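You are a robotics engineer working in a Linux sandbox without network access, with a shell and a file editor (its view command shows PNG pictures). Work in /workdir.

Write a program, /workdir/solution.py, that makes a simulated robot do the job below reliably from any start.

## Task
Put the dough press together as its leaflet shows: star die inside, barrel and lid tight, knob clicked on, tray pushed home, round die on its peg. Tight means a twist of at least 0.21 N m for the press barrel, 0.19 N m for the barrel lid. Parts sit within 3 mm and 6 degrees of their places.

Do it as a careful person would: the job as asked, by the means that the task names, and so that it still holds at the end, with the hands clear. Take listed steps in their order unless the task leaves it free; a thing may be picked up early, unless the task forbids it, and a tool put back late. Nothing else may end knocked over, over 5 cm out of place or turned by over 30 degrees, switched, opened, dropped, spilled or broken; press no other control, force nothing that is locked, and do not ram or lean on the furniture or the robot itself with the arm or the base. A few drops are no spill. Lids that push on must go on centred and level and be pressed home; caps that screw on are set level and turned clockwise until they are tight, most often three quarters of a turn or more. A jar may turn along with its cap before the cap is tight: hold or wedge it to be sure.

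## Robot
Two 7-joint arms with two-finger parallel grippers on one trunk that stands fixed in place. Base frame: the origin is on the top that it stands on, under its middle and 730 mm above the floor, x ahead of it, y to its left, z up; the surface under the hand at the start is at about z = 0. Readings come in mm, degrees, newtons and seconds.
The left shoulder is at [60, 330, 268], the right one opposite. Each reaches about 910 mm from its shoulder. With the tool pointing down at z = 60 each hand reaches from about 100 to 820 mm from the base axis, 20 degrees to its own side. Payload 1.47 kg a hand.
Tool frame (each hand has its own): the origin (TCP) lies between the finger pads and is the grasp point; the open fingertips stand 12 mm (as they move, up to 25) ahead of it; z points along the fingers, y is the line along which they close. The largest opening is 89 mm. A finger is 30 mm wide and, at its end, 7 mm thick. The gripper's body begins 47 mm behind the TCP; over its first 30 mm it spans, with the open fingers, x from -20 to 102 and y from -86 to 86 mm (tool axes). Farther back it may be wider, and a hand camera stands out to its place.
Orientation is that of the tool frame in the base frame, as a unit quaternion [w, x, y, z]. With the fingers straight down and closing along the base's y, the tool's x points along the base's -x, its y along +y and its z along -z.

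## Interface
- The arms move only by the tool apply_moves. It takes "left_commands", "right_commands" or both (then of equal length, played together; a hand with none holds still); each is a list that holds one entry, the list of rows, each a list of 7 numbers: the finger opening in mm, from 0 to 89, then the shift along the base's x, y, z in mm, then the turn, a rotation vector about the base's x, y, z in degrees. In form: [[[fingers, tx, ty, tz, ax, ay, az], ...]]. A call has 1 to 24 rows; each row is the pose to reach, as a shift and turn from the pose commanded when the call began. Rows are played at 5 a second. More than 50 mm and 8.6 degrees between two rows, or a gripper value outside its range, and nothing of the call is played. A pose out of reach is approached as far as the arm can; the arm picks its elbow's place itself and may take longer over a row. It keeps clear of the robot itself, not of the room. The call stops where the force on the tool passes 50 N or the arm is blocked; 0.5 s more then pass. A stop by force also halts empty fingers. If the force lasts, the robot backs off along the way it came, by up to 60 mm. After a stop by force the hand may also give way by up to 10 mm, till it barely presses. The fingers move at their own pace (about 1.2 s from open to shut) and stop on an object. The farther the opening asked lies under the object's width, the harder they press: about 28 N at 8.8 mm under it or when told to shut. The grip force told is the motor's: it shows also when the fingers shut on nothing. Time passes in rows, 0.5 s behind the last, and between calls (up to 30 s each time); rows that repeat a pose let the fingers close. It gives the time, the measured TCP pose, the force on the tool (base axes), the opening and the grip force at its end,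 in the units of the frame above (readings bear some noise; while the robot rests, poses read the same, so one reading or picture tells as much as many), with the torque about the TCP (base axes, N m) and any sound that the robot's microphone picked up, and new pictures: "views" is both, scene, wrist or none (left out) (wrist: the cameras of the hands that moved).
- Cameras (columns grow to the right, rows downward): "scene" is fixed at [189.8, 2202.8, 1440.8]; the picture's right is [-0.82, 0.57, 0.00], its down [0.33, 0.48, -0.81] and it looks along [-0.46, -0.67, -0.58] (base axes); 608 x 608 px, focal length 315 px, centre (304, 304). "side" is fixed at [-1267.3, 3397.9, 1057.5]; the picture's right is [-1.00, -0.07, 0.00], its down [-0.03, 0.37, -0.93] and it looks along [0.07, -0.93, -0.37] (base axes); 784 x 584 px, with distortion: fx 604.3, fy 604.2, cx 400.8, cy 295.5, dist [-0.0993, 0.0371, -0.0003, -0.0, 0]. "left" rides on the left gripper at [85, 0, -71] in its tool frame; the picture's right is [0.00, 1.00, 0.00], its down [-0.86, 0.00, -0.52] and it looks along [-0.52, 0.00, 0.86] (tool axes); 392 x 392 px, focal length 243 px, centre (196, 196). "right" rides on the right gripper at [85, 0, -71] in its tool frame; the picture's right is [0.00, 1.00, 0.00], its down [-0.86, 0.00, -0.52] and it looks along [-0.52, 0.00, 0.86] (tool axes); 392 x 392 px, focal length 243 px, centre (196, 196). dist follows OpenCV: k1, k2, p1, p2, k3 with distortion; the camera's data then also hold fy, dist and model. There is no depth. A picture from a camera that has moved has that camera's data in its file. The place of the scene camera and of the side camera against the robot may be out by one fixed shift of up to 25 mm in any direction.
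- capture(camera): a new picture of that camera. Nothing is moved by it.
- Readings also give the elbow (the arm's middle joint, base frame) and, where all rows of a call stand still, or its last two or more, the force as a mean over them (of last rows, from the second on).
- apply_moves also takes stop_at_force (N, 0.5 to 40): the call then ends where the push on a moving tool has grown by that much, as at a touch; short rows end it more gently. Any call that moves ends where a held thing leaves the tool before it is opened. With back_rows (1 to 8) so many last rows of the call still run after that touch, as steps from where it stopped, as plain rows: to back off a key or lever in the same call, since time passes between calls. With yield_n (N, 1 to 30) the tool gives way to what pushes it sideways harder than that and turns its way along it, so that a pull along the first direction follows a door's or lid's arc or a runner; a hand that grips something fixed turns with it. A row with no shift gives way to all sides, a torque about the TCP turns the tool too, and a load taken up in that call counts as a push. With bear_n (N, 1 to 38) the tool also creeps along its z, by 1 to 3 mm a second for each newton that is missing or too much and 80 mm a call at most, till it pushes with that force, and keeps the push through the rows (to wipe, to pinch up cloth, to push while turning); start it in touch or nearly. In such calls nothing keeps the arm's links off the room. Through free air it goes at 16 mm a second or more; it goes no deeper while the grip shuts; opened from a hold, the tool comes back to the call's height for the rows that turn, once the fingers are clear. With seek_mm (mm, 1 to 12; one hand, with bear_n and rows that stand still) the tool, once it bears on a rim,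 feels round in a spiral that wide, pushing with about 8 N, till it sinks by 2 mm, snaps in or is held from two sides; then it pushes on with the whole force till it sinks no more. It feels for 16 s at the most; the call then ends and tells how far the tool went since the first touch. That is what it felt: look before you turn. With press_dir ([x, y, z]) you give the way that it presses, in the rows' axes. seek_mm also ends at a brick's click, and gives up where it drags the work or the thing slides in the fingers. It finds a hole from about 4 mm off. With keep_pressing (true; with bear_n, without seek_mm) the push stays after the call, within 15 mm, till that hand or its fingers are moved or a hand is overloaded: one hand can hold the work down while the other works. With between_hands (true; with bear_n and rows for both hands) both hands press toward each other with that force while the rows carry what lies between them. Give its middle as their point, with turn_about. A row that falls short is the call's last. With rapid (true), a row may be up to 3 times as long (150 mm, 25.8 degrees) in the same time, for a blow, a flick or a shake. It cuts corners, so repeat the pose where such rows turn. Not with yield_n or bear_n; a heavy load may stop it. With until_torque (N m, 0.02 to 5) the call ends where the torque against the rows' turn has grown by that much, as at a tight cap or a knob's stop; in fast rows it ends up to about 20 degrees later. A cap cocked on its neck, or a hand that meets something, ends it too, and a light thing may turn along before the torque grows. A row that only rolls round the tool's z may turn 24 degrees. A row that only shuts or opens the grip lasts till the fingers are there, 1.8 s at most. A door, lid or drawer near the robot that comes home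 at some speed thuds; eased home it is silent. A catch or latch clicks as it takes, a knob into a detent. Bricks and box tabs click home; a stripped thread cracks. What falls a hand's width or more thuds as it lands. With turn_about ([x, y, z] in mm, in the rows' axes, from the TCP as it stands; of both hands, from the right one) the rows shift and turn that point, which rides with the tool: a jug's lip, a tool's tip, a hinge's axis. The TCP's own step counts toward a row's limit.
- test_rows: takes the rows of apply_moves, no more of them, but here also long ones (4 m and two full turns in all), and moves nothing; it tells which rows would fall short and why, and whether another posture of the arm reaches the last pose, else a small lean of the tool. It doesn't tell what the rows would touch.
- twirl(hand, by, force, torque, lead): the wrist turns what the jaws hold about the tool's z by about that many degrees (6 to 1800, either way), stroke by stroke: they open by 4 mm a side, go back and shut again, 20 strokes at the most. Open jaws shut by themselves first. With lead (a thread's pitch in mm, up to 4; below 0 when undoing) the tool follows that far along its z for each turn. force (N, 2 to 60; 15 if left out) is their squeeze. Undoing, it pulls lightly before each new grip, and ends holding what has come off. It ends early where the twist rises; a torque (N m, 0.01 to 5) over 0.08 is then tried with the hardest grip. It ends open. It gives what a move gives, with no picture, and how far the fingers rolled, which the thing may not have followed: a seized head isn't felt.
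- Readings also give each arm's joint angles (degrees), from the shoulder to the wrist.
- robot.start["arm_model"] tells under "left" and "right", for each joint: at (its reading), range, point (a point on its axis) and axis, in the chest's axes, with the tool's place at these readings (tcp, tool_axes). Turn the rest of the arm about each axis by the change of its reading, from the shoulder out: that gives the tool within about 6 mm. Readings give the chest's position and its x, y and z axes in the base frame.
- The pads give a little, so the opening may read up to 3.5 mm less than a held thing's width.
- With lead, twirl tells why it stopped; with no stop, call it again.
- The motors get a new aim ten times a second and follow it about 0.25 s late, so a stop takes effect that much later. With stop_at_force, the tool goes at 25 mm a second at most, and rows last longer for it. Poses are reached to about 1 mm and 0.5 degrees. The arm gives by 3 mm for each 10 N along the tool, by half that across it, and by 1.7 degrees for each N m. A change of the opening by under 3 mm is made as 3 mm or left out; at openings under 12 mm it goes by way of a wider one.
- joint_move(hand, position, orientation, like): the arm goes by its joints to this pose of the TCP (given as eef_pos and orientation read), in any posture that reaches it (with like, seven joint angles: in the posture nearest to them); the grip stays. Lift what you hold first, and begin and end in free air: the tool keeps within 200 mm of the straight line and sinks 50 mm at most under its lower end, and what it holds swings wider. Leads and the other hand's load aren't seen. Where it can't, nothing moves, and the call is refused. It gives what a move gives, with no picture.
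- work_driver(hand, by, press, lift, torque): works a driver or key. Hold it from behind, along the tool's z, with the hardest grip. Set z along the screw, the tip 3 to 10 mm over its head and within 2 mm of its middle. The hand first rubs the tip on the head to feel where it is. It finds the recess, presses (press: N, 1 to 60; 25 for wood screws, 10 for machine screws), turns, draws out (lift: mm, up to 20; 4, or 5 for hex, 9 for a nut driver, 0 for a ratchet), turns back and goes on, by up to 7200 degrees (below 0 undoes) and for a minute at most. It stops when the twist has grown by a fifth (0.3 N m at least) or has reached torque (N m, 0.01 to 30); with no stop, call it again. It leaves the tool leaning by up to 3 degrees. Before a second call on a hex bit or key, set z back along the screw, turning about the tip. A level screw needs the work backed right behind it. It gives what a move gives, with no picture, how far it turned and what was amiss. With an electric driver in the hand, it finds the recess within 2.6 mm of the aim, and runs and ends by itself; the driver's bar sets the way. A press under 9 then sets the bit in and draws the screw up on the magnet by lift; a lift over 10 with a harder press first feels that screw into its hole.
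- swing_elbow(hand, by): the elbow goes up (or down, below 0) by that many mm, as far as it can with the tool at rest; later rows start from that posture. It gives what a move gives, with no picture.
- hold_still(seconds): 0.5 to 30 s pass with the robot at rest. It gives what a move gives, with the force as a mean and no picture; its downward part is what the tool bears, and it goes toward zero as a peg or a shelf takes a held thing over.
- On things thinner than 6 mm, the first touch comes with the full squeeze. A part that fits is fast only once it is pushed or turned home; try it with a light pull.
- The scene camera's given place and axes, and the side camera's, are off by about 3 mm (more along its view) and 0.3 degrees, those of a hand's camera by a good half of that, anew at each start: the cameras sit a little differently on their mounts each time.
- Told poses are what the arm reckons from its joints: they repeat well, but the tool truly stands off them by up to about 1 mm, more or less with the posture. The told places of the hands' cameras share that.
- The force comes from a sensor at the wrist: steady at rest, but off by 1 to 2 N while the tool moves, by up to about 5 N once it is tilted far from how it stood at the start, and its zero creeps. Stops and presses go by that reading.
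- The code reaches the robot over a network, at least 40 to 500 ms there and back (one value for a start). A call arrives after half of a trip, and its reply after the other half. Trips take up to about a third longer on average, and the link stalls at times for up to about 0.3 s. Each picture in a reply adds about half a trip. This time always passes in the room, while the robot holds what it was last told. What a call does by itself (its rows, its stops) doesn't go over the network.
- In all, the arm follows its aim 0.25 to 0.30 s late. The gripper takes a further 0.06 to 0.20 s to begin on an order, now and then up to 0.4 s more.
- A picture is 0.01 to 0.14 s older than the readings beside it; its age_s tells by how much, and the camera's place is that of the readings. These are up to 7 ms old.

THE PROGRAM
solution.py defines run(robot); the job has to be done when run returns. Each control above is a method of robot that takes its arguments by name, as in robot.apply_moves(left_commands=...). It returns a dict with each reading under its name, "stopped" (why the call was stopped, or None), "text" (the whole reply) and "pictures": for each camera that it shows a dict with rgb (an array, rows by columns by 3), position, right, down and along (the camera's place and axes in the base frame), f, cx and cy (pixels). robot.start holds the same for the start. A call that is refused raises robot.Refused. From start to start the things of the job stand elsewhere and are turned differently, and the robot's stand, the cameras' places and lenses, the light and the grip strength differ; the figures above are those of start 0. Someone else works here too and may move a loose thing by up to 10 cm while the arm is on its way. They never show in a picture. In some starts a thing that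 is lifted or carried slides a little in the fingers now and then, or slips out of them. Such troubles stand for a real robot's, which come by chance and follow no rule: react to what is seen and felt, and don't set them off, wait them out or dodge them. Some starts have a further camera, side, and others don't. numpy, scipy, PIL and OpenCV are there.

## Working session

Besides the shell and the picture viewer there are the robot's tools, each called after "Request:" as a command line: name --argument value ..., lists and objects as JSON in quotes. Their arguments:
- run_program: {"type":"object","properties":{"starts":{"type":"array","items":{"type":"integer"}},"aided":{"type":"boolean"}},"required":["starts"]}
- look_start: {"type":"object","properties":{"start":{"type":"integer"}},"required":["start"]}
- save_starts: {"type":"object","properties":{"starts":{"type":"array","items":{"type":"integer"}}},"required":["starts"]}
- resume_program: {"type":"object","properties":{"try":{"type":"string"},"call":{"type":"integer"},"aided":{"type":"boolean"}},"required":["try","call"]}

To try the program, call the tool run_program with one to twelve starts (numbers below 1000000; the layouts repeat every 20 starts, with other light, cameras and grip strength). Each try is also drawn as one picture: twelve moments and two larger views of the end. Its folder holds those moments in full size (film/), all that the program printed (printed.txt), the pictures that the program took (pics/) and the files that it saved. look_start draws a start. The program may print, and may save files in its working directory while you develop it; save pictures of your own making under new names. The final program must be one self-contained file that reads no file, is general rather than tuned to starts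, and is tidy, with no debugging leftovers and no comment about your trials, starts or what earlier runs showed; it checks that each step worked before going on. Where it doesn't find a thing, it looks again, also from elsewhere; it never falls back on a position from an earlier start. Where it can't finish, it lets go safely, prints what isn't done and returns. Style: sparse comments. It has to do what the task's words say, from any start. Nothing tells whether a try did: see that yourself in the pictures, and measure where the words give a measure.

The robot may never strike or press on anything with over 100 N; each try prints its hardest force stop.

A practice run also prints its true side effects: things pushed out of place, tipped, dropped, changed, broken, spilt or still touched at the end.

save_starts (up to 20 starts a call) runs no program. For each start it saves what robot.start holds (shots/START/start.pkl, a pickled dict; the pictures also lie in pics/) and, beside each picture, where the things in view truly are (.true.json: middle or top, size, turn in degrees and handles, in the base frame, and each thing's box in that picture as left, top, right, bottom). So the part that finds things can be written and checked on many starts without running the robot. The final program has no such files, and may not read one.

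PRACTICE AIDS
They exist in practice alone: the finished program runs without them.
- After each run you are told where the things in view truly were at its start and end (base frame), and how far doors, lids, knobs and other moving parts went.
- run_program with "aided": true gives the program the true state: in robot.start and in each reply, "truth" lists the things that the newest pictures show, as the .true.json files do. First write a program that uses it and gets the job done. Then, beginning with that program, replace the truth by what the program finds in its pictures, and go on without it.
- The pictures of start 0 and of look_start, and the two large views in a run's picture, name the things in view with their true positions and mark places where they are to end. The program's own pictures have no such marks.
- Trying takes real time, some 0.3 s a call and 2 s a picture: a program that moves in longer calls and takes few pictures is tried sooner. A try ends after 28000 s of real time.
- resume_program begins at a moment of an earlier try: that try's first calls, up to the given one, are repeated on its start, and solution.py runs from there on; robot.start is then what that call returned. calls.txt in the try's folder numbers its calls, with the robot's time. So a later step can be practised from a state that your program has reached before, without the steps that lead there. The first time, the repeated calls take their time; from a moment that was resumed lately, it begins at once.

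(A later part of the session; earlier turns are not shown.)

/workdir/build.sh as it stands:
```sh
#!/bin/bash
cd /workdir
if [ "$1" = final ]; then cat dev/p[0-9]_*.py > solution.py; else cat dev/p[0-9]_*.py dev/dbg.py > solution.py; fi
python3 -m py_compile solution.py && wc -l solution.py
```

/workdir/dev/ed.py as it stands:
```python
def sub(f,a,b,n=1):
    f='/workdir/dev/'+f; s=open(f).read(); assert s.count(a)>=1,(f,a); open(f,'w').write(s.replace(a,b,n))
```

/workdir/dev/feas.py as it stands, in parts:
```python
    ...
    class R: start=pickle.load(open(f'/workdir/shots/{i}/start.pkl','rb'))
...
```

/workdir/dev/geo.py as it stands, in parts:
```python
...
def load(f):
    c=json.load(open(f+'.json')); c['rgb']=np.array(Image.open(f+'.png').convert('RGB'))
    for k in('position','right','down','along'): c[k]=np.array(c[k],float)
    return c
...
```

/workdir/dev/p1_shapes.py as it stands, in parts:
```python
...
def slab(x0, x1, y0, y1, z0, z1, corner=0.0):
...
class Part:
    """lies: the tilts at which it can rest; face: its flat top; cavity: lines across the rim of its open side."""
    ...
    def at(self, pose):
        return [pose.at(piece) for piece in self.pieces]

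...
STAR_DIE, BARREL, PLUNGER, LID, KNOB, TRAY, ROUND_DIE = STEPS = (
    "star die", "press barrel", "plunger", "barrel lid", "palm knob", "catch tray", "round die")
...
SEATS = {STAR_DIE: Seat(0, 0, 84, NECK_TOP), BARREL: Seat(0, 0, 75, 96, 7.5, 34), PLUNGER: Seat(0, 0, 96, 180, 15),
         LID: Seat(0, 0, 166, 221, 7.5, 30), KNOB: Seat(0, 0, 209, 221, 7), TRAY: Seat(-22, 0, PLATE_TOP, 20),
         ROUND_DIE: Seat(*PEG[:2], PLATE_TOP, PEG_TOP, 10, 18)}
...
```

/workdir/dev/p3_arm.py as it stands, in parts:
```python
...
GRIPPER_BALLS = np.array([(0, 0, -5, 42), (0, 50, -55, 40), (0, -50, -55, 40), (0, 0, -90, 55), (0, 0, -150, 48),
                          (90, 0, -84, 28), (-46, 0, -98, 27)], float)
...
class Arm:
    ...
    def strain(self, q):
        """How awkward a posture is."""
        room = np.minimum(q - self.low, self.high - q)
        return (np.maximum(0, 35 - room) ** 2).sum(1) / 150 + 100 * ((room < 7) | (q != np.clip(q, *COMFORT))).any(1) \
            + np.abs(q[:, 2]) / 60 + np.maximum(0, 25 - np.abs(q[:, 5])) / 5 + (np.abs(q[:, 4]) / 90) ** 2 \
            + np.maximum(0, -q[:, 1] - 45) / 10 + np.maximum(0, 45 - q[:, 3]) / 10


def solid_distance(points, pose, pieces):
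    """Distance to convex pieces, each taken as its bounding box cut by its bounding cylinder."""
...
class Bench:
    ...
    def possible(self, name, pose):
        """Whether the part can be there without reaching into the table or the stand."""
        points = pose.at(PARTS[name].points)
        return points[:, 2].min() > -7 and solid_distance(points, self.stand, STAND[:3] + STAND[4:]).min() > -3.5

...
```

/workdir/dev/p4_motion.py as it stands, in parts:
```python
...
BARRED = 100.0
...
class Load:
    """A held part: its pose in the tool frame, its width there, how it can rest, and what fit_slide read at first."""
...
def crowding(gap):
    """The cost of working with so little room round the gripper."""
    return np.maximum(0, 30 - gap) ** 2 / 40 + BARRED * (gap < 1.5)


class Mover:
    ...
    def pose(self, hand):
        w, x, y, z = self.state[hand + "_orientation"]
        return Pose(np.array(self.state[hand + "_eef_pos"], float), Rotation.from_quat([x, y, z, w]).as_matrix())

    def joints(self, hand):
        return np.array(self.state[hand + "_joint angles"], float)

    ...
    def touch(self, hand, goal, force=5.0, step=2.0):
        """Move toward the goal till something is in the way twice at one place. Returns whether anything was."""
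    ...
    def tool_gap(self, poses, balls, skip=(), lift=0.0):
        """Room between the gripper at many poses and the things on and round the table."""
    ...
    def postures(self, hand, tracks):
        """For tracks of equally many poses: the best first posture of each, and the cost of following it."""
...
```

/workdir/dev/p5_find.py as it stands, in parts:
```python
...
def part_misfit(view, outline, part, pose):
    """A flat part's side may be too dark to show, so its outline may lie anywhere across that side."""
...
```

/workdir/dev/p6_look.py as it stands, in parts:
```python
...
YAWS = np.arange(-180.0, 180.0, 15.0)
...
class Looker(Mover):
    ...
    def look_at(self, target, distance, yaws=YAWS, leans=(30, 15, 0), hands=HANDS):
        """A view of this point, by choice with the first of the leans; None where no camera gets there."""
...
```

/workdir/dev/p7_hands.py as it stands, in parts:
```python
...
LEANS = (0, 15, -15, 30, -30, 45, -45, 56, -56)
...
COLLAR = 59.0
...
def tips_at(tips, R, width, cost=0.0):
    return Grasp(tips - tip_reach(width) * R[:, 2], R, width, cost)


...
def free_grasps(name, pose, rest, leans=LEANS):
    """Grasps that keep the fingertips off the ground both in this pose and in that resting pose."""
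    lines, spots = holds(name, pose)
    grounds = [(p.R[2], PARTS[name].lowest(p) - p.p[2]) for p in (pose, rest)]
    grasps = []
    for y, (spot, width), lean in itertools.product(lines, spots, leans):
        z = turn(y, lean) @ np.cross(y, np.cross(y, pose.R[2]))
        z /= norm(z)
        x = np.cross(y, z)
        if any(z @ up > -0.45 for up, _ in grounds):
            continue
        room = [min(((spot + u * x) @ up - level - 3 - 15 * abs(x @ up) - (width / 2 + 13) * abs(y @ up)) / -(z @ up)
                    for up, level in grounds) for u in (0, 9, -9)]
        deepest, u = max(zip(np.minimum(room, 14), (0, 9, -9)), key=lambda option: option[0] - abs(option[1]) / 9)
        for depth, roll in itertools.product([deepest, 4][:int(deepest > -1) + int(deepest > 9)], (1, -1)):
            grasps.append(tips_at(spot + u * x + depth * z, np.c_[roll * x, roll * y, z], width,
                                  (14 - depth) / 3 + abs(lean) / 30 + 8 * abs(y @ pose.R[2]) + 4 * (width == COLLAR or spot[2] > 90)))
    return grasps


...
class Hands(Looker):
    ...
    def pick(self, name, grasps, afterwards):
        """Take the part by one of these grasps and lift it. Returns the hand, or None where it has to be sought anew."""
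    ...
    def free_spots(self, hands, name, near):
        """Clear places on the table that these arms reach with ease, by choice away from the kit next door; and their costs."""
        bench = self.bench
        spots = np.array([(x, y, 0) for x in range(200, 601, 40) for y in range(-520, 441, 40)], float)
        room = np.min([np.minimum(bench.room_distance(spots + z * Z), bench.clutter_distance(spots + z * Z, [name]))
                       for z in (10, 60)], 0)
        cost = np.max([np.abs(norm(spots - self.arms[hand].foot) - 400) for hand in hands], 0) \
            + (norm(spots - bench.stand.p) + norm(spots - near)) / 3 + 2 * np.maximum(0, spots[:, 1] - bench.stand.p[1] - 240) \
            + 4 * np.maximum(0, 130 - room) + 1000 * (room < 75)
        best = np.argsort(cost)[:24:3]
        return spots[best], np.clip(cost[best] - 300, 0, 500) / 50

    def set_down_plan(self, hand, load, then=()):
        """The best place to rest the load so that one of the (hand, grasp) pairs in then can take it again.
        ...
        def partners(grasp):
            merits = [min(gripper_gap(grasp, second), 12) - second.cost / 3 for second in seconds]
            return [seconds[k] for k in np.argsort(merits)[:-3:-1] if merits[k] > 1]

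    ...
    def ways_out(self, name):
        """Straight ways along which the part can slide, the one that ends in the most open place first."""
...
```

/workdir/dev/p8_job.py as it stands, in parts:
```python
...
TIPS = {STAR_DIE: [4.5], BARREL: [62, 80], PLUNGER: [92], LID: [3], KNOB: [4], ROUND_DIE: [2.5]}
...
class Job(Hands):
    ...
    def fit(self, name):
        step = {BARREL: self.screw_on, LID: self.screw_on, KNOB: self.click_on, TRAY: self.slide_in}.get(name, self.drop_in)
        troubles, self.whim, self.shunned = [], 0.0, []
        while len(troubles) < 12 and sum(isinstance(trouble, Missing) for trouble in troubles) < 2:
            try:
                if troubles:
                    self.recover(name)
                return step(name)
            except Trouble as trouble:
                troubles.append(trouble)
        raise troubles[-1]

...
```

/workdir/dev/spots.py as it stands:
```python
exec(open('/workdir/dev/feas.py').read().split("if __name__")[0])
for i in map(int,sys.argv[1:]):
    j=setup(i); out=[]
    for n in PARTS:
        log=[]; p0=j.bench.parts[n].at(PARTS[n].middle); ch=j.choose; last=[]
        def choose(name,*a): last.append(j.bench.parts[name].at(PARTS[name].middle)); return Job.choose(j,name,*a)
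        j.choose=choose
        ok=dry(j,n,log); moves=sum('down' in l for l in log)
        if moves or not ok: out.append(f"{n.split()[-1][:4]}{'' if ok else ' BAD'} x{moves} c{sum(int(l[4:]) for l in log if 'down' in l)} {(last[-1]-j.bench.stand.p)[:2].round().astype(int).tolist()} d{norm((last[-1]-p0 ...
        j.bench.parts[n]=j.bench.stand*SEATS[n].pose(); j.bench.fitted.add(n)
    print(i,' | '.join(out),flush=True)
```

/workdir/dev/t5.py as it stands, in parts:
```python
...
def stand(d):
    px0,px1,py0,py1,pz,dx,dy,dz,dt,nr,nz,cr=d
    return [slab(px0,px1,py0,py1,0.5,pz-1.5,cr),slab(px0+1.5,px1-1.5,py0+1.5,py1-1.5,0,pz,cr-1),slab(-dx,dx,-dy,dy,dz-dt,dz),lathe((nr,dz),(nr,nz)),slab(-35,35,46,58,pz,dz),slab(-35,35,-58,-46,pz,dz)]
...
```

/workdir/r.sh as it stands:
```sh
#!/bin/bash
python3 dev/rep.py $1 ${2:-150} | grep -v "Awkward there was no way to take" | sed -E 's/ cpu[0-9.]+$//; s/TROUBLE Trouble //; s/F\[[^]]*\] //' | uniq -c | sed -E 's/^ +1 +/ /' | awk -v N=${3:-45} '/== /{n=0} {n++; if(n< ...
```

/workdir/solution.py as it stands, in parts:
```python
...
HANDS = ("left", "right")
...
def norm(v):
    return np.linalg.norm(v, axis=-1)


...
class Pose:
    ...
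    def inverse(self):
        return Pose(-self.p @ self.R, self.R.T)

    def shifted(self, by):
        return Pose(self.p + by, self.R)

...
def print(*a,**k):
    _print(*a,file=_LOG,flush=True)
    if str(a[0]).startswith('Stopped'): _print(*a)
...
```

Request:
run_program --starts '[99,101,104,105,108,111,113,116,117,118,119,120]' --aided true

```text
start 99: the program ran to its end; ended at 805 s after 405 calls; force stops 0; side effects: none; picture: runs/035_start99/film.png
truly, at the start (base frame, mm): star die middle [231.0, 28.0, 6.0], turned -93.0 degrees; plunger middle [475.0, -40.0, 63.0], turned 179.0 degrees; catch tray middle [298.0, 234.0, 13.0], turned 29.0 degrees; round die middle [144.0, -196.0, 6.0], turned -119.0 degrees; press barrel middle [425.0, -199.0, 27.0], turned 40.0 degrees; barrel lid middle [482.0, 299.0, 10.0], turned 162.0 degrees; palm knob middle [365.0, -338.0, 15.0], turned 42.0 degrees; dough press leaflet middle [608.0, 29.0, 133.0], turned -91.0 degrees
truly, at the end (base frame, mm): plunger middle [370.0, 30.0, 159.0], turned 174.0 degrees; catch tray middle [348.0, 29.0, 25.0], turned 90.0 degrees; round die middle [341.0, -75.0, 18.0], turned 120.0 degrees; press barrel middle [370.0, 30.0, 127.0], turned -99.0 degrees; barrel lid middle [370.0, 30.0, 176.0], turned 105.0 degrees; palm knob middle [370.0, 30.0, 224.0], turned 147.0 degrees

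start 101: the program ran to its end; ended at 713 s after 339 calls; force stops 0; side effects: none; picture: runs/035_start101/film.png
truly, at the start (base frame, mm): star die middle [232.0, 148.0, 6.0], turned 115.0 degrees; plunger middle [121.0, 136.0, 63.0], turned -120.0 degrees; catch tray middle [380.0, 383.0, 13.0], turned -161.0 degrees; round die middle [207.0, -49.0, 6.0], turned -65.0 degrees; press barrel middle [194.0, -246.0, 27.0], turned 96.0 degrees; barrel lid middle [467.0, -141.0, 10.0], turned 87.0 degrees; palm knob middle [317.0, -187.0, 15.0], turned 164.0 degrees; dough press leaflet middle [624.0, 10.0, 133.0], turned -90.0 degrees
truly, at the end (base frame, mm): star die middle [370.0, 31.0, 90.0], turned 100.0 degrees; plunger middle [370.0, 30.0, 159.0], turned -97.0 degrees; catch tray middle [348.0, 31.0, 25.0], turned 90.0 degrees; round die middle [340.0, -74.0, 18.0], turned 171.0 degrees; press barrel middle [370.0, 30.0, 127.0], turned 151.0 degrees; barrel lid middle [370.0, 30.0, 176.0], turned 127.0 degrees; palm knob middle [370.0, 30.0, 224.0], turned -137.0 degrees

start 104: the program ran to its end; ended at 653 s after 375 calls; force stops 0; side effects: none; picture: runs/035_start104/film.png
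truly, at the start (base frame, mm): star die middle [419.0, 213.0, 6.0], turned 40.0 degrees; plunger middle [481.0, -8.0, 63.0], turned 49.0 degrees; catch tray middle [200.0, 274.0, 13.0], turned 147.0 degrees; round die middle [488.0, -160.0, 6.0], turned 86.0 degrees; press barrel middle [349.0, -278.0, 27.0], turned 178.0 degrees; barrel lid middle [242.0, -133.0, 10.0], turned -85.0 degrees; palm knob middle [91.0, -96.0, 15.0], turned -150.0 degrees; dough press leaflet middle [624.0, 10.0, 133.0], turned -90.0 degrees; caddy handle middle [460.0, 530.0, 67.0], turned -90.0 degrees; dye pot middle [360.0, 520.0, 29.0], turned -90.0 degrees; pot lid middle [260.0, 520.0, 11.0], turned -90.0 degrees
truly, at the end (base frame, mm): star die middle [370.0, 30.0, 90.0], turned 30.0 degrees; plunger middle [370.0, 29.0, 159.0], turned 40.0 degrees; catch tray middle [348.0, 31.0, 25.0], turned -90.0 degrees; round die middle [341.0, -75.0, 18.0], turned -168.0 degrees; press barrel middle [370.0, 30.0, 127.0], turned 41.0 degrees; barrel lid middle [370.0, 30.0, 176.0], turned -51.0 degrees; palm knob middle [370.0, 29.0, 224.0], turned -140.0 degrees

start 105: the program ran to its end; ended at 626 s after 324 calls; force stops 0; side effects: none; picture: runs/035_start105/film.png
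truly, at the start (base frame, mm): star die middle [225.0, 19.0, 6.0], turned -96.0 degrees; plunger middle [473.0, 113.0, 63.0], turned -163.0 degrees; catch tray middle [175.0, 142.0, 13.0], turned -157.0 degrees; round die middle [144.0, -96.0, 6.0], turned 8.0 degrees; press barrel middle [362.0, -248.0, 27.0], turned -161.0 degrees; barrel lid middle [477.0, 355.0, 10.0], turned -132.0 degrees; palm knob middle [221.0, -100.0, 15.0], turned 10.0 degrees; dough press leaflet middle [624.0, 10.0, 133.0], turned -90.0 degrees
truly, at the end (base frame, mm): plunger middle [370.0, 30.0, 159.0], turned -166.0 degrees; catch tray middle [348.0, 30.0, 25.0], turned 90.0 degrees; round die middle [341.0, -76.0, 18.0], turned -97.0 degrees; press barrel middle [370.0, 30.0, 127.0], turned 58.0 degrees; barrel lid middle [370.0, 30.0, 176.0], turned -139.0 degrees; palm knob middle [370.0, 30.0, 224.0], turned 59.0 degrees

start 108: the program ran to its end; ended at 665 s after 351 calls; force stops 0; side effects: none; picture: runs/035_start108/film.png
truly, at the start (base frame, mm): star die middle [295.0, 180.0, 6.0], turned 106.0 degrees; plunger middle [189.0, 386.0, 63.0], turned -159.0 degrees; catch tray middle [356.0, 356.0, 13.0], turned -106.0 degrees; round die middle [271.0, -191.0, 6.0], turned -164.0 degrees; press barrel middle [382.0, -243.0, 27.0], turned 174.0 degrees; barrel lid middle [604.0, 262.0, 10.0], turned 163.0 degrees; dough press leaflet middle [569.0, -51.0, 133.0], turned -90.0 degrees
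truly, at the end (base frame, mm): plunger middle [370.0, 30.0, 159.0], turned 173.0 degrees; catch tray middle [348.0, 29.0, 25.0], turned 90.0 degrees; round die middle [340.0, -74.0, 18.0], turned 137.0 degrees; press barrel middle [370.0, 30.0, 127.0], turned -50.0 degrees; barrel lid middle [370.0, 30.0, 176.0], turned 159.0 degrees; palm knob middle [370.0, 30.0, 224.0], turned -33.0 degrees

start 111: the program ran to its end; ended at 657 s after 348 calls; force stops 0; side effects: none; picture: runs/035_start111/film.png
truly, at the start (base frame, mm): star die middle [480.0, 141.0, 6.0], turned -114.0 degrees; plunger middle [454.0, -42.0, 63.0], turned -50.0 degrees; catch tray middle [385.0, 282.0, 13.0], turned -121.0 degrees; round die middle [236.0, 44.0, 6.0], turned 149.0 degrees; press barrel middle [243.0, -308.0, 27.0], turned -135.0 degrees; barrel lid middle [372.0, 170.0, 10.0], turned 115.0 degrees; palm knob middle [457.0, -258.0, 15.0], turned 112.0 degrees; dough press leaflet middle [624.0, -90.0, 133.0], turned -90.0 degrees; caddy handle middle [460.0, 430.0, 67.0], turned -90.0 degrees; dye pot middle [360.0, 420.0, 29.0], turned -90.0 degrees; pot lid middle [260.0, 420.0, 11.0], turned -90.0 degrees
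truly, at the end (base frame, mm): plunger middle [370.0, -71.0, 159.0], turned -56.0 degrees; catch tray middle [348.0, -70.0, 25.0], turned 90.0 degrees; round die middle [341.0, -174.0, 18.0], turned 59.0 degrees; press barrel middle [370.0, -70.0, 127.0], turned 6.0 degrees; barrel lid middle [370.0, -70.0, 176.0], turned 123.0 degrees; palm knob middle [370.0, -71.0, 224.0], turned 161.0 degrees

start 113: the program ran to its end; ended at 649 s after 360 calls; force stops 0; side effects: none; picture: runs/035_start113/film.png
truly, at the start (base frame, mm): star die middle [353.0, 249.0, 6.0], turned 170.0 degrees; plunger middle [428.0, -3.0, 63.0], turned 12.0 degrees; catch tray middle [115.0, 109.0, 13.0], turned 69.0 degrees; round die middle [421.0, 133.0, 6.0], turned -34.0 degrees; press barrel middle [361.0, -287.0, 27.0], turned 80.0 degrees; barrel lid middle [175.0, 231.0, 10.0], turned -35.0 degrees; palm knob middle [374.0, -103.0, 15.0], turned 178.0 degrees; dough press leaflet middle [574.0, 60.0, 133.0], turned -90.0 degrees
truly, at the end (base frame, mm): star die middle [320.0, 80.0, 90.0], turned 140.0 degrees; plunger middle [320.0, 80.0, 159.0], turned 28.0 degrees; catch tray middle [298.0, 81.0, 25.0], turned -90.0 degrees; round die middle [290.0, -24.0, 18.0], turned 88.0 degrees; press barrel middle [320.0, 80.0, 127.0], turned 35.0 degrees; barrel lid middle [320.0, 80.0, 176.0], turned -135.0 degrees; palm knob middle [320.0, 80.0, 224.0], turned -135.0 degrees

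start 116: the program ran to its end; ended at 754 s after 372 calls; force stops 0; side effects: none; picture: runs/035_start116/film.png
truly, at the start (base frame, mm): star die middle [359.0, 107.0, 6.0], turned -49.0 degrees; plunger middle [189.0, -27.0, 63.0], turned -113.0 degrees; catch tray middle [96.0, 174.0, 13.0], turned -38.0 degrees; round die middle [323.0, -231.0, 6.0], turned 5.0 degrees; press barrel middle [256.0, -419.0, 27.0], turned -70.0 degrees; barrel lid middle [359.0, 217.0, 10.0], turned -73.0 degrees; palm knob middle [91.0, -117.0, 15.0], turned -162.0 degrees; dough press leaflet middle [574.0, -40.0, 133.0], turned -90.0 degrees
truly, at the end (base frame, mm): star die middle [321.0, -19.0, 90.0], turned -76.0 degrees; plunger middle [320.0, -20.0, 159.0], turned -128.0 degrees; catch tray middle [298.0, -20.0, 25.0], turned 90.0 degrees; round die middle [291.0, -125.0, 18.0], turned -106.0 degrees; press barrel middle [320.0, -20.0, 127.0], turned -157.0 degrees; barrel lid middle [320.0, -20.0, 176.0], turned -45.0 degrees; palm knob middle [320.0, -20.0, 224.0], turned -124.0 degrees

start 117: the program ran to its end; ended at 681 s after 350 calls; force stops 0; side effects: none; picture: runs/035_start117/film.png
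truly, at the start (base frame, mm): star die middle [256.0, -24.0, 6.0], turned -105.0 degrees; plunger middle [404.0, 165.0, 63.0], turned 13.0 degrees; catch tray middle [204.0, 202.0, 13.0], turned 51.0 degrees; round die middle [193.0, -113.0, 6.0], turned -29.0 degrees; press barrel middle [134.0, -1.0, 27.0], turned -146.0 degrees; barrel lid middle [319.0, 183.0, 10.0], turned -18.0 degrees; palm knob middle [301.0, -179.0, 15.0], turned 6.0 degrees; dough press leaflet middle [624.0, 10.0, 133.0], turned -90.0 degrees
truly, at the end (base frame, mm): plunger middle [370.0, 30.0, 159.0], turned 23.0 degrees; catch tray middle [348.0, 31.0, 25.0], turned -90.0 degrees; round die middle [340.0, -75.0, 18.0], turned -119.0 degrees; press barrel middle [370.0, 30.0, 127.0], turned -170.0 degrees; barrel lid middle [370.0, 30.0, 176.0], turned -13.0 degrees; palm knob middle [370.0, 30.0, 224.0], turned 2.0 degrees

start 118: the program ran to its end; ended at 643 s after 335 calls; force stops 0; side effects: none; picture: runs/035_start118/film.png
truly, at the start (base frame, mm): plunger middle [540.0, 352.0, 63.0], turned 108.0 degrees; catch tray middle [332.0, 215.0, 13.0], turned 15.0 degrees; press barrel middle [233.0, -243.0, 27.0], turned 99.0 degrees; barrel lid middle [187.0, 256.0, 10.0], turned 165.0 degrees; palm knob middle [442.0, -300.0, 15.0], turned 51.0 degrees; dough press leaflet middle [596.0, 35.0, 133.0], turned -90.0 degrees; caddy handle middle [460.0, 530.0, 67.0], turned -90.0 degrees; dye pot middle [360.0, 520.0, 29.0], turned -90.0 degrees
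truly, at the end (base frame, mm): plunger middle [370.0, 29.0, 159.0], turned 91.0 degrees; catch tray middle [348.0, 31.0, 25.0], turned 90.0 degrees; round die middle [340.0, -74.0, 18.0], turned -145.0 degrees; press barrel middle [370.0, 30.0, 127.0], turned 138.0 degrees; barrel lid middle [370.0, 30.0, 176.0], turned 111.0 degrees; palm knob middle [370.0, 29.0, 224.0], turned 140.0 degrees

start 119: the program ran to its end; ended at 1144 s after 592 calls; force stops 0; side effects: none; picture: runs/035_start119/film.png
truly, at the start (base frame, mm): star die middle [231.0, 28.0, 6.0], turned -93.0 degrees; plunger middle [475.0, -40.0, 63.0], turned 179.0 degrees; catch tray middle [298.0, 234.0, 13.0], turned 29.0 degrees; round die middle [144.0, -196.0, 6.0], turned -119.0 degrees; press barrel middle [425.0, -199.0, 27.0], turned 40.0 degrees; barrel lid middle [482.0, 299.0, 10.0], turned 162.0 degrees; palm knob middle [365.0, -338.0, 15.0], turned 42.0 degrees; dough press leaflet middle [608.0, 29.0, 133.0], turned -91.0 degrees
truly, at the end (base frame, mm): star die middle [370.0, 30.0, 90.0], turned -118.0 degrees; plunger middle [370.0, 30.0, 159.0], turned -158.0 degrees; catch tray middle [348.0, 30.0, 25.0], turned 90.0 degrees; round die middle [340.0, -74.0, 18.0], turned 77.0 degrees; press barrel middle [370.0, 30.0, 127.0], turned 132.0 degrees; barrel lid middle [370.0, 30.0, 176.0], turned 82.0 degrees; palm knob middle [370.0, 30.0, 224.0], turned 53.0 degrees

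start 120: the program ran to its end; ended at 656 s after 341 calls; force stops 0; side effects: none; picture: runs/035_start120/film.png
truly, at the start (base frame, mm): star die middle [334.0, 78.0, 6.0], turned -93.0 degrees; plunger middle [592.0, 159.0, 63.0], turned -108.0 degrees; catch tray middle [356.0, 174.0, 13.0], turned 66.0 degrees; round die middle [313.0, -283.0, 6.0], turned 31.0 degrees; press barrel middle [218.0, -258.0, 27.0], turned -98.0 degrees; barrel lid middle [182.0, -82.0, 10.0], turned 133.0 degrees; palm knob middle [368.0, -413.0, 15.0], turned -84.0 degrees; dough press leaflet middle [591.0, -113.0, 133.0], turned -90.0 degrees
truly, at the end (base frame, mm): plunger middle [370.0, -71.0, 159.0], turned -113.0 degrees; catch tray middle [348.0, -70.0, 25.0], turned -90.0 degrees; round die middle [341.0, -174.0, 18.0], turned 79.0 degrees; press barrel middle [370.0, -70.0, 127.0], turned -13.0 degrees; barrel lid middle [370.0, -70.0, 176.0], turned 125.0 degrees; palm knob middle [370.0, -71.0, 224.0], turned -40.0 degrees
```

```bash
cd /workdir && ./r.sh 035 110 26 | grep -v "EXAMINE\|^ [0-9]* t[0-9].*stopped\|held [0-9]" | cut -c1-130; grep -c leant runs/035_*/log.txt | cut -d: -f2 | tr '\n' ' '; awk 'length>120' solution.py | grep -v "^_\|^ *print\|SHOTS\|note=" | wc -l; for f in dev/p?_*.py; do awk -v f=$f 'length>125{print f": "FNR": "length}' $f; done
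```

```text
 == 035_start99
 311 t642.1 r rise<pick<move<straighten<fetch  p[ 146.1 -194.2   95.9] tilt30.0 w29.2/0.0 !! 
 the round die slipped out of the fingers
 348 t707.8 r leg<follow<travel<set_down<move  p[ 271.4 -174.   119.5] tilt29.1 w28.3/0.0 lik
 the round die slipped out of the fingers
 (0.2) (-0.2) (0.2) (-0.4) (0.9) snap (-0.1) (0.5) push -72.0 True  (-0.3) t 804.9 cpu 39 calls 405
 == 035_start101
 (-0.4) (-0.7) (-0.1) (-0.1) (0.5) snap (-0.4) (-0.2) push -60.1 True  (-0.2) t 712.5 cpu 47 calls 339
 == 035_start104
 148 t269.7 r rise<pick<fetch<lower<drop_in  p[480.   -6.  182.5] tilt0.2 w0.0/19.1 !! stoppe
 the plunger slipped out of the fingers
 (0.6) (0.2) (0.2) (0.7) (1.4) snap (0.3) (0.8) push -54.0 True  (0.6) t 653.0 cpu 35 calls 375
 == 035_start105
 (-0.3) (-0.5) (-0.3) (-0.1) (0.5) snap (-0.7) (0.2) push -57.7 True  (-0.2) t 626.1 cpu 26 calls 324
 == 035_start108
 (0.1) (-0.3) (0.1) (0.1) (0.5) snap (-0.3) (0.1) push -57.2 True  (0.3) t 664.8 cpu 51 calls 351
 == 035_start111
 (0.3) (0.2) (-0.0) (0.4) (0.8) snap (-0.1) (0.7) push -24.9 True  (0.5) t 657.2 cpu 39 calls 348
 == 035_start113
 (0.1) (-0.3) (0.0) (0.0) (0.6) snap (-0.3) (0.7) push -54.2 True  (0.3) t 649.3 cpu 38 calls 360
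 == 035_start116
 (0.0) (-0.2) (-0.1) (0.3) (0.4) snap (-0.7) (0.5) push -74.7 True  (0.2) t 754.0 cpu 45 calls 372
 == 035_start117
 (-0.0) (-0.1) (0.1) (0.4) (0.7) snap (-0.2) (0.3) push -59.4 True  (0.3) t 681.2 cpu 30 calls 350
 == 035_start118
 (0.1) (-0.2) (0.1) (0.1) (0.9) snap (-0.2) (0.3) push -57.2 True  (0.1) t 642.7 cpu 34 calls 335
 == 035_start119
 87 t147.8 l rise<pick<move<straighten<fetch  p[ 428.7 -192.4  140.3] tilt46.2 w32.8/0.1 !! stop
 the press barrel slipped out of the fingers
 147 t265.1 r rise<pick<move<straighten<fetch  p[ 677.2 -319.3  110.7] tilt38.6 w32.8/0.1 !! 
 the press barrel slipped out of the fingers
 312 t557.6 r rise<pick<fetch<lower<screw_on  p[ 519.8 -319.1  150.1] tilt0.2 w32.8/0.2 !! st
 the press barrel slipped out of the fingers
 (0.3) (0.0) (0.3) (0.4) (1.1) snap (-0.3) (1.1) push -57.1 True  (0.4) t 1143.8 cpu 73 calls 592
 == 035_start120
 (0.4) (0.1) (0.2) (0.4) (1.1) snap (-0.2) (0.9) push -45.7 True  (0.7) t 655.6 cpu 28 calls 341
0 0 0 0 0 0 0 0 0 0 0 0 37
dev/p1_shapes.py: 66: 127
dev/p4_motion.py: 325: 130
dev/p6_look.py: 108: 129
dev/p7_hands.py: 55: 134
dev/p7_hands.py: 168: 128
dev/p7_hands.py: 174: 128
dev/p7_hands.py: 216: 140
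dev/p7_hands.py: 309: 130
dev/p8_job.py: 17: 126
dev/p8_job.py: 210: 135
```

```bash
cd /workdir/dev && for f in p?_*.py; do awk -v f=$f 'length>120{print f":"FNR": "$0}' $f; done; ./../build.sh final; cp ../solution.py /tmp/before.py; python3 -m pyflakes ../solution.py 2>&1 | head
```

```text
p1_shapes.py:66:     TRAY: Part("yellow", [np.vstack([slab(-57.3, 57.3, -27.8, 27.8, 24, 25, 7.5), slab(-55.2, 55.2, -27.6, 27.6, 0, 1, 7.5)])],
p1_shapes.py:68:                np.array([np.linspace([x, 26 * s, 26], [x, 10 * s, 26], 12) for x in range(-40, 41, 10) for s in (1, -1)])),
p3_arm.py:50:         self.centres = np.vstack([ARM_BALLS[:, 1:4] * [1, self.inward, 1] + self.foot, self.tcp.at(GRIPPER_BALLS[:, :3])])
p4_motion.py:143:         """Height of the gripper at many poses over what clears the loose parts, even if shifted or lost on the press."""
p4_motion.py:210:             cost = np.maximum(cost, arm.strain(q) + np.maximum(0, 70 - gap) ** 2 / 600 + BARRED * (~reached | (gap < 8)))
p4_motion.py:323:                 self.touch(hand, self.aim[hand].shifted((46 * side - under[np.argmin(side * under)]) * stand.R[:, 0]), 12, 4)
p4_motion.py:325:         q, reached = self.arms[hand].solve(start.p + LIFTS[:, None] * Z, np.array([start.R] * count), [self.joints(hand)] * count)
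p5_find.py:105:         return sorted(((pose, error + 3 * (not bench.possible(name, pose))) for pose, error in fits), key=lambda fit: fit[1])
p5_find.py:108:     seats = [bench.stand * SEATS[name].pose().shifted(-back * X) for back in ((0, 30, 60, 90) if name == TRAY else (0,))]
p5_find.py:131:     hits = np.array([np.exp(-(part_misfit(view, points, part, guess.shifted(-s * Z)) / 1.5) ** 2).sum() for s in slides])
p5_find.py:132:     weights = np.maximum(hits - 0.7 * hits.max() - 0.3 * np.median(hits), 0) * (np.abs(slides - slides[hits.argmax()]) < 3)
p5_find.py:138:     blobs = [b for b in view.blobs("blue") if len(b.outline) > 150 and b.area * (view.camera.p[2] / view.f) ** 2 > 14000]
p6_look.py:108:                 view = self.look_at(bench.stand.at([-15, -35, 30]), 300, outward + yaw + np.array([-20, 0, 20]), (15, 0), [hand])
p7_hands.py:55:                                   (14 - depth) / 3 + abs(lean) / 30 + 8 * abs(y @ pose.R[2]) + 4 * (width == COLLAR or spot[2] > 90)))
p7_hands.py:94:             things = np.min([self.tool_gap(poses, balls, skip, share * lifts) for share in (0, 0.1, 0.25, 0.5, 0.75, 1)], 0)
p7_hands.py:95:             q[clear], cost[clear] = self.postures(hand, [[pose.shifted(lift * Z), pose] for pose, lift in zip(poses, lifts)])
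p7_hands.py:125:         """Take the part by one of these grasps and lift it. Returns the hand, or None where it has to be sought anew."""
p7_hands.py:168:         """Clear places on the table that these arms reach with ease, by choice away from the kit next door; and their costs."""
p7_hands.py:174:             + (norm(spots - bench.stand.p) + norm(spots - near)) / 3 + 2 * np.maximum(0, spots[:, 1] - bench.stand.p[1] - 240) \
p7_hands.py:192:             cost += np.min([self.descents(h, [f * rest * g for f in frames], g.opening, [load.name])[1] for h, g in then], 0)
p7_hands.py:216:             return self.set_down_plan(hand, Load(name, grasp.inverse(), grasp.width, rest))[2] + 8 * (hand not in dict(then or [(hand, 0)]))
p7_hands.py:253:         giver = self.pick(name, free_grasps(name, pose, pose, LEANS[:5]), lambda _, grasp: BARRED * (not partners(grasp)))
p7_hands.py:299:             top = column[np.argmax(solid_distance(column, pose, part.pieces) < 0)] - (3 if part.cavity is None else 11) * Z
p7_hands.py:305:         for way, hand in itertools.product(self.ways_out(name)[:5], sorted(HANDS, key=lambda hand: reaches[hand][1].min())):
p7_hands.py:309:             cost = cost[some] + self.postures(hand, tracks)[1] + [crowding(self.tool_gap(t, balls, [name]).min()) for t in tracks]
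p8_job.py:14:     """Grasps by which the part can be put in place: from above, or across the tray with the fingertips over the rails."""
p8_job.py:17:         return [tips_at(height * Z, turn(Z, yaw) @ DOWN, width, 3 * k) for k, height in enumerate(TIPS[name]) for yaw in YAWS]
p8_job.py:60:         return places[last], q[0], cost + (len(stops) - last) / 8 + max(0, -72 - stops[last]) + BARRED * (stops[last] < -79)
p8_job.py:197:         """Push the tray, its middle now at x, to its stop with shut fingertips. Returns the hand and whether it is home."""
p8_job.py:210:             options.append((crowding(room) + abs(last - first) / 15 + 2 * (roll % 90 > 0) + 2 * (roll % 180 > 0), poses[0], poses[-1]))
p8_job.py:278:         step = {BARREL: self.screw_on, LID: self.screw_on, KNOB: self.click_on, TRAY: self.slide_in}.get(name, self.drop_in)
p8_job.py:318:         print(f"Stopped, as {trouble}. Not fitted: {', '.join(name for name in STEPS if name not in job.bench.fitted)}.")
1931 solution.py
python3.13: No module named pyflakes
```

```bash
cd /workdir/dev && PYTHONPATH=. python3 - <<'E'
from ed import sub
sub('p1_shapes.py','''    TRAY: Part("yellow", [np.vstack([slab(-57.3, 57.3, -27.8, 27.8, 24, 25, 7.5), slab(-55.2, 55.2, -27.6, 27.6, 0, 1, 7.5)])],
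''','''    TRAY: Part("yellow", [np.vstack([slab(-57.3, 57.3, -27.8, 27.8, 24, 25, 7.5),
                                     slab(-55.2, 55.2, -27.6, 27.6, 0, 1, 7.5)])],
''')
sub('p1_shapes.py','''[x, 10 * s, 26], 12) for x in range(-40, 41, 10) for s in (1, -1)])),''','''[x, 10 * s, 26], 12)
                         for x in range(-40, 41, 10) for s in (1, -1)])),''')
sub('p3_arm.py','''[1, self.inward, 1] + self.foot, self.tcp.at(GRIPPER_BALLS[:, :3])])''','''[1, self.inward, 1] + self.foot,
                                  self.tcp.at(GRIPPER_BALLS[:, :3])])''')
sub('p4_motion.py','''"""Height of the gripper at many poses over what clears the loose parts, even if shifted or lost on the press."""''','''"""Spare height of the gripper at many poses over the loose parts, even if shifted or lost on the press."""''')
sub('p4_motion.py','''            cost = np.maximum(cost, arm.strain(q) + np.maximum(0, 70 - gap) ** 2 / 600 + BARRED * (~reached | (gap < 8)))
''','''            cramp = np.maximum(0, 70 - gap) ** 2 / 600 + BARRED * (~reached | (gap < 8))
            cost = np.maximum(cost, arm.strain(q) + cramp)
''')
sub('p4_motion.py','''                self.touch(hand, self.aim[hand].shifted((46 * side - under[np.argmin(side * under)]) * stand.R[:, 0]), 12, 4)
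''','''                out = 46 * side - under[np.argmin(side * under)]
                self.touch(hand, self.aim[hand].shifted(out * stand.R[:, 0]), 12, 4)
''')
sub('p4_motion.py','''np.array([start.R] * count), [self.joints(hand)] * count)''','''np.array([start.R] * count),
                                           [self.joints(hand)] * count)''')
sub('p5_find.py','''        return sorted(((pose, error + 3 * (not bench.possible(name, pose))) for pose, error in fits), key=lambda fit: fit[1])
''','''        fits = [(pose, error + 3 * (not bench.possible(name, pose))) for pose, error in fits]
        return sorted(fits, key=lambda fit: fit[1])
''')
sub('p5_find.py','''    seats = [bench.stand * SEATS[name].pose().shifted(-back * X) for back in ((0, 30, 60, 90) if name == TRAY else (0,))]
''','''    backs = (0, 30, 60, 90) if name == TRAY else (0,)
    seats = [bench.stand * SEATS[name].pose().shifted(-back * X) for back in backs]
''')
sub('p5_find.py','''    hits = np.array([np.exp(-(part_misfit(view, points, part, guess.shifted(-s * Z)) / 1.5) ** 2).sum() for s in slides])
    weights = np.maximum(hits - 0.7 * hits.max() - 0.3 * np.median(hits), 0) * (np.abs(slides - slides[hits.argmax()]) < 3)
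''','''    misfits = np.array([part_misfit(view, points, part, guess.shifted(-s * Z)) for s in slides])
    hits = np.exp(-(misfits / 1.5) ** 2).sum(1)
    peak = np.abs(slides - slides[hits.argmax()]) < 3
    weights = np.maximum(hits - 0.7 * hits.max() - 0.3 * np.median(hits), 0) * peak
''')
sub('p5_find.py','''    blobs = [b for b in view.blobs("blue") if len(b.outline) > 150 and b.area * (view.camera.p[2] / view.f) ** 2 > 14000]
''','''    pixel = view.camera.p[2] / view.f
    blobs = [b for b in view.blobs("blue") if len(b.outline) > 150 and b.area * pixel ** 2 > 14000]
''')
sub('p6_look.py','''                view = self.look_at(bench.stand.at([-15, -35, 30]), 300, outward + yaw + np.array([-20, 0, 20]), (15, 0), [hand])
''','''                yaws = outward + yaw + np.array([-20, 0, 20])
                view = self.look_at(bench.stand.at([-15, -35, 30]), 300, yaws, (15, 0), [hand])
''')
sub('p7_hands.py','''            grasps.append(tips_at(spot + u * x + depth * z, np.c_[roll * x, roll * y, z], width,
                                  (14 - depth) / 3 + abs(lean) / 30 + 8 * abs(y @ pose.R[2]) + 4 * (width == COLLAR or spot[2] > 90)))
''','''            cost = (14 - depth) / 3 + abs(lean) / 30 + 8 * abs(y @ pose.R[2]) + 4 * (width == COLLAR or spot[2] > 90)
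            grasps.append(tips_at(spot + u * x + depth * z, np.c_[roll * x, roll * y, z], width, cost))
''')
sub('p7_hands.py','''            things = np.min([self.tool_gap(poses, balls, skip, share * lifts) for share in (0, 0.1, 0.25, 0.5, 0.75, 1)], 0)
            q[clear], cost[clear] = self.postures(hand, [[pose.shifted(lift * Z), pose] for pose, lift in zip(poses, lifts)])
            cost[clear] += crowding(things)
''','''            gaps = [self.tool_gap(poses, balls, skip, share * lifts) for share in (0, 0.1, 0.25, 0.5, 0.75, 1)]
            tracks = [[pose.shifted(lift * Z), pose] for pose, lift in zip(poses, lifts)]
            q[clear], cost[clear] = self.postures(hand, tracks)
            cost[clear] += crowding(np.min(gaps, 0))
''')
sub('p7_hands.py','''"""Take the part by one of these grasps and lift it. Returns the hand, or None where it has to be sought anew."""''','''"""Take the part by one of these grasps and lift it. Returns the hand, or None if it must be sought anew."""''')
sub('p7_hands.py','''"""Clear places on the table that these arms reach with ease, by choice away from the kit next door; and their costs."""''','''"""Clear places on the table that these arms reach with ease, away from the kit next door; and their costs."""''')
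sub('p7_hands.py','''        cost = np.max([np.abs(norm(spots - self.arms[hand].foot) - 400) for hand in hands], 0) \\
            + (norm(spots - bench.stand.p) + norm(spots - near)) / 3 + 2 * np.maximum(0, spots[:, 1] - bench.stand.p[1] - 240) \\
            + 4 * np.maximum(0, 130 - room) + 1000 * (room < 75)
''','''        cost = np.max([np.abs(norm(spots - self.arms[hand].foot) - 400) for hand in hands], 0)
        cost += (norm(spots - bench.stand.p) + norm(spots - near)) / 3
        cost += 2 * np.maximum(0, spots[:, 1] - bench.stand.p[1] - 240)
        cost += 4 * np.maximum(0, 130 - room) + 1000 * (room < 75)
''')
sub('p7_hands.py','''g.opening, [load.name])[1] for h, g in then], 0)''','''g.opening, [load.name])[1]
                            for h, g in then], 0)''')
sub('p7_hands.py','''            return self.set_down_plan(hand, Load(name, grasp.inverse(), grasp.width, rest))[2] + 8 * (hand not in dict(then or [(hand, 0)]))
''','''            changes_hands = bool(then) and all(taker != hand for taker, _ in then)
            return self.set_down_plan(hand, Load(name, grasp.inverse(), grasp.width, rest))[2] + 8 * changes_hands
''')
sub('p7_hands.py','''        giver = self.pick(name, free_grasps(name, pose, pose, LEANS[:5]), lambda _, grasp: BARRED * (not partners(grasp)))
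''','''        firsts = free_grasps(name, pose, pose, LEANS[:5])
        giver = self.pick(name, firsts, lambda _, grasp: BARRED * (not partners(grasp)))
''')
sub('p7_hands.py','''            top = column[np.argmax(solid_distance(column, pose, part.pieces) < 0)] - (3 if part.cavity is None else 11) * Z
''','''            top = column[np.argmax(solid_distance(column, pose, part.pieces) < 0)]
            top -= (3 if part.cavity is None else 11) * Z
''')
sub('p7_hands.py','''        for way, hand in itertools.product(self.ways_out(name)[:5], sorted(HANDS, key=lambda hand: reaches[hand][1].min())):
''','''        hands = sorted(HANDS, key=lambda hand: reaches[hand][1].min())
        for way, hand in itertools.product(self.ways_out(name)[:5], hands):
''')
sub('p7_hands.py','''            cost = cost[some] + self.postures(hand, tracks)[1] + [crowding(self.tool_gap(t, balls, [name]).min()) for t in tracks]
''','''            cost = cost[some] + self.postures(hand, tracks)[1]
            cost += [crowding(self.tool_gap(track, balls, [name]).min()) for track in tracks]
''')
sub('p8_job.py','''"""Grasps by which the part can be put in place: from above, or across the tray with the fingertips over the rails."""''','''"""Grasps for putting the part in place: from above, or across the tray with the fingertips over the rails."""''')
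sub('p8_job.py','''width, 3 * k) for k, height in enumerate(TIPS[name]) for yaw in YAWS]''','''width, 3 * k)
                for k, height in enumerate(TIPS[name]) for yaw in YAWS]''')
sub('p8_job.py','''        return places[last], q[0], cost + (len(stops) - last) / 8 + max(0, -72 - stops[last]) + BARRED * (stops[last] < -79)
''','''        cost += (len(stops) - last) / 8 + max(0, -72 - stops[last]) + BARRED * (stops[last] < -79)
        return places[last], q[0], cost
''')
sub('p8_job.py','''"""Push the tray, its middle now at x, to its stop with shut fingertips. Returns the hand and whether it is home."""''','''"""Push the tray, its middle now at x, to its stop. Returns the hand and whether the tray is home."""''')
sub('p8_job.py','''            options.append((crowding(room) + abs(last - first) / 15 + 2 * (roll % 90 > 0) + 2 * (roll % 180 > 0), poses[0], poses[-1]))
''','''            cost = crowding(room) + abs(last - first) / 15 + 2 * (roll % 90 > 0) + 2 * (roll % 180 > 0)
            options.append((cost, poses[0], poses[-1]))
''')
sub('p8_job.py','''        step = {BARREL: self.screw_on, LID: self.screw_on, KNOB: self.click_on, TRAY: self.slide_in}.get(name, self.drop_in)
''','''        steps = {BARREL: self.screw_on, LID: self.screw_on, KNOB: self.click_on, TRAY: self.slide_in}
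''')
sub('p8_job.py','''                return step(name)''','''                return steps.get(name, self.drop_in)(name)''')
sub('p8_job.py','''        print(f"Stopped, as {trouble}. Not fitted: {', '.join(name for name in STEPS if name not in job.bench.fitted)}.")
''','''        undone = ", ".join(name for name in STEPS if name not in job.bench.fitted)
        print(f"Stopped, as {trouble}. Not fitted: {undone}.")
''')
E
cd .. && ./build.sh final && awk 'length>120' solution.py | wc -l; grep -n "print\|open(\|truth\|pickle" solution.py; python3 - <<'E'
import ast,re,collections
src=open('/workdir/solution.py').read(); t=ast.parse(src)
names=[n.name for n in ast.walk(t) if isinstance(n,(ast.FunctionDef,ast.ClassDef))]+[x.id for n in t.body if isinstance(n,ast.Assign) for x in ast.walk(n) if isinstance(x,ast.Name) and isinstance(x.ctx,ast.Store)]+[a.asname or a.name for n in t.body if isinstance(n,(ast.Import,ast.ImportFrom)) for a in n.names]
print('unused',[n for n in set(names) if len(re.findall(r'\b'+n+r'\b',src))<2 and not n.startswith('__')])
E
cd dev; export OMP_NUM_THREADS=1; (python3 cover.py l 3 29 1002 1005 1009 1011 1020 1021 | cut -c1-150 > g1.txt 2>&1 &); python3 spots.py 1 12 16; sleep 20; cat g1.txt
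```

```text
1955 solution.py
0
1083:    """The leaflet's pose, from the blue plan printed near its foot, and the misfit in mm."""
1954:        print(f"Stopped, as {trouble}. Not fitted: {undone}.")
unused ['run']
1 barr x1 c3 [70, -350] d257 | plun x1 c2 [30, 170] d286
12 barr x1 c3 [170, -390] d236 | knob x1 c2 [170, -390] d490 | tray x1 c6 [170, 330] d259 | die x1 c3 [170, -390] d276
16 barr x2 c5 [80, -380] d145 | tray x1 c3 [0, 220] d226
3 OK 16 star_die tilt 0 abs [356, -499, 6] rel [36, -479] r0:4+0 0s
29 BAD 18 star_die tilt 90 abs [350, 38, 33] rel [-20, 8] FAIL there was no way to get at the star die 2s
1002 BAD 12 plunger tilt 0 abs [98, -528, 62] rel [-172, -558] FAIL there was no way to get at the plunger 5s
1005 OK 8 star_die tilt 90 abs [523, -527, 21] rel [153, -557] SHOVE[-31, 116] r0:4+4 down7 l0:1+0 7s
1009 OK 14 star_die tilt 90 abs [361, 12, 21] rel [-9, 82] SHOVE[-85, 85] l15:1+2 down3 l0:0+0 9s
1011 OK 5 press_barrel tilt 0 abs [148, 357, 52] rel [-222, 327] l56:15+1 down2 r0:1+0 6s
1020 OK 17 palm_knob tilt 170 abs [581, -226, 15] rel [211, -256] SHOVE[-85, -85] r0:0+0 meet[ 330. -141.  323.] down2 l0:1+0 10s
1021 OK 3 plunger tilt 0 abs [-18, -727, 62] rel [-388, -557] r30:23+1 down1 r0:0+1 6s
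```

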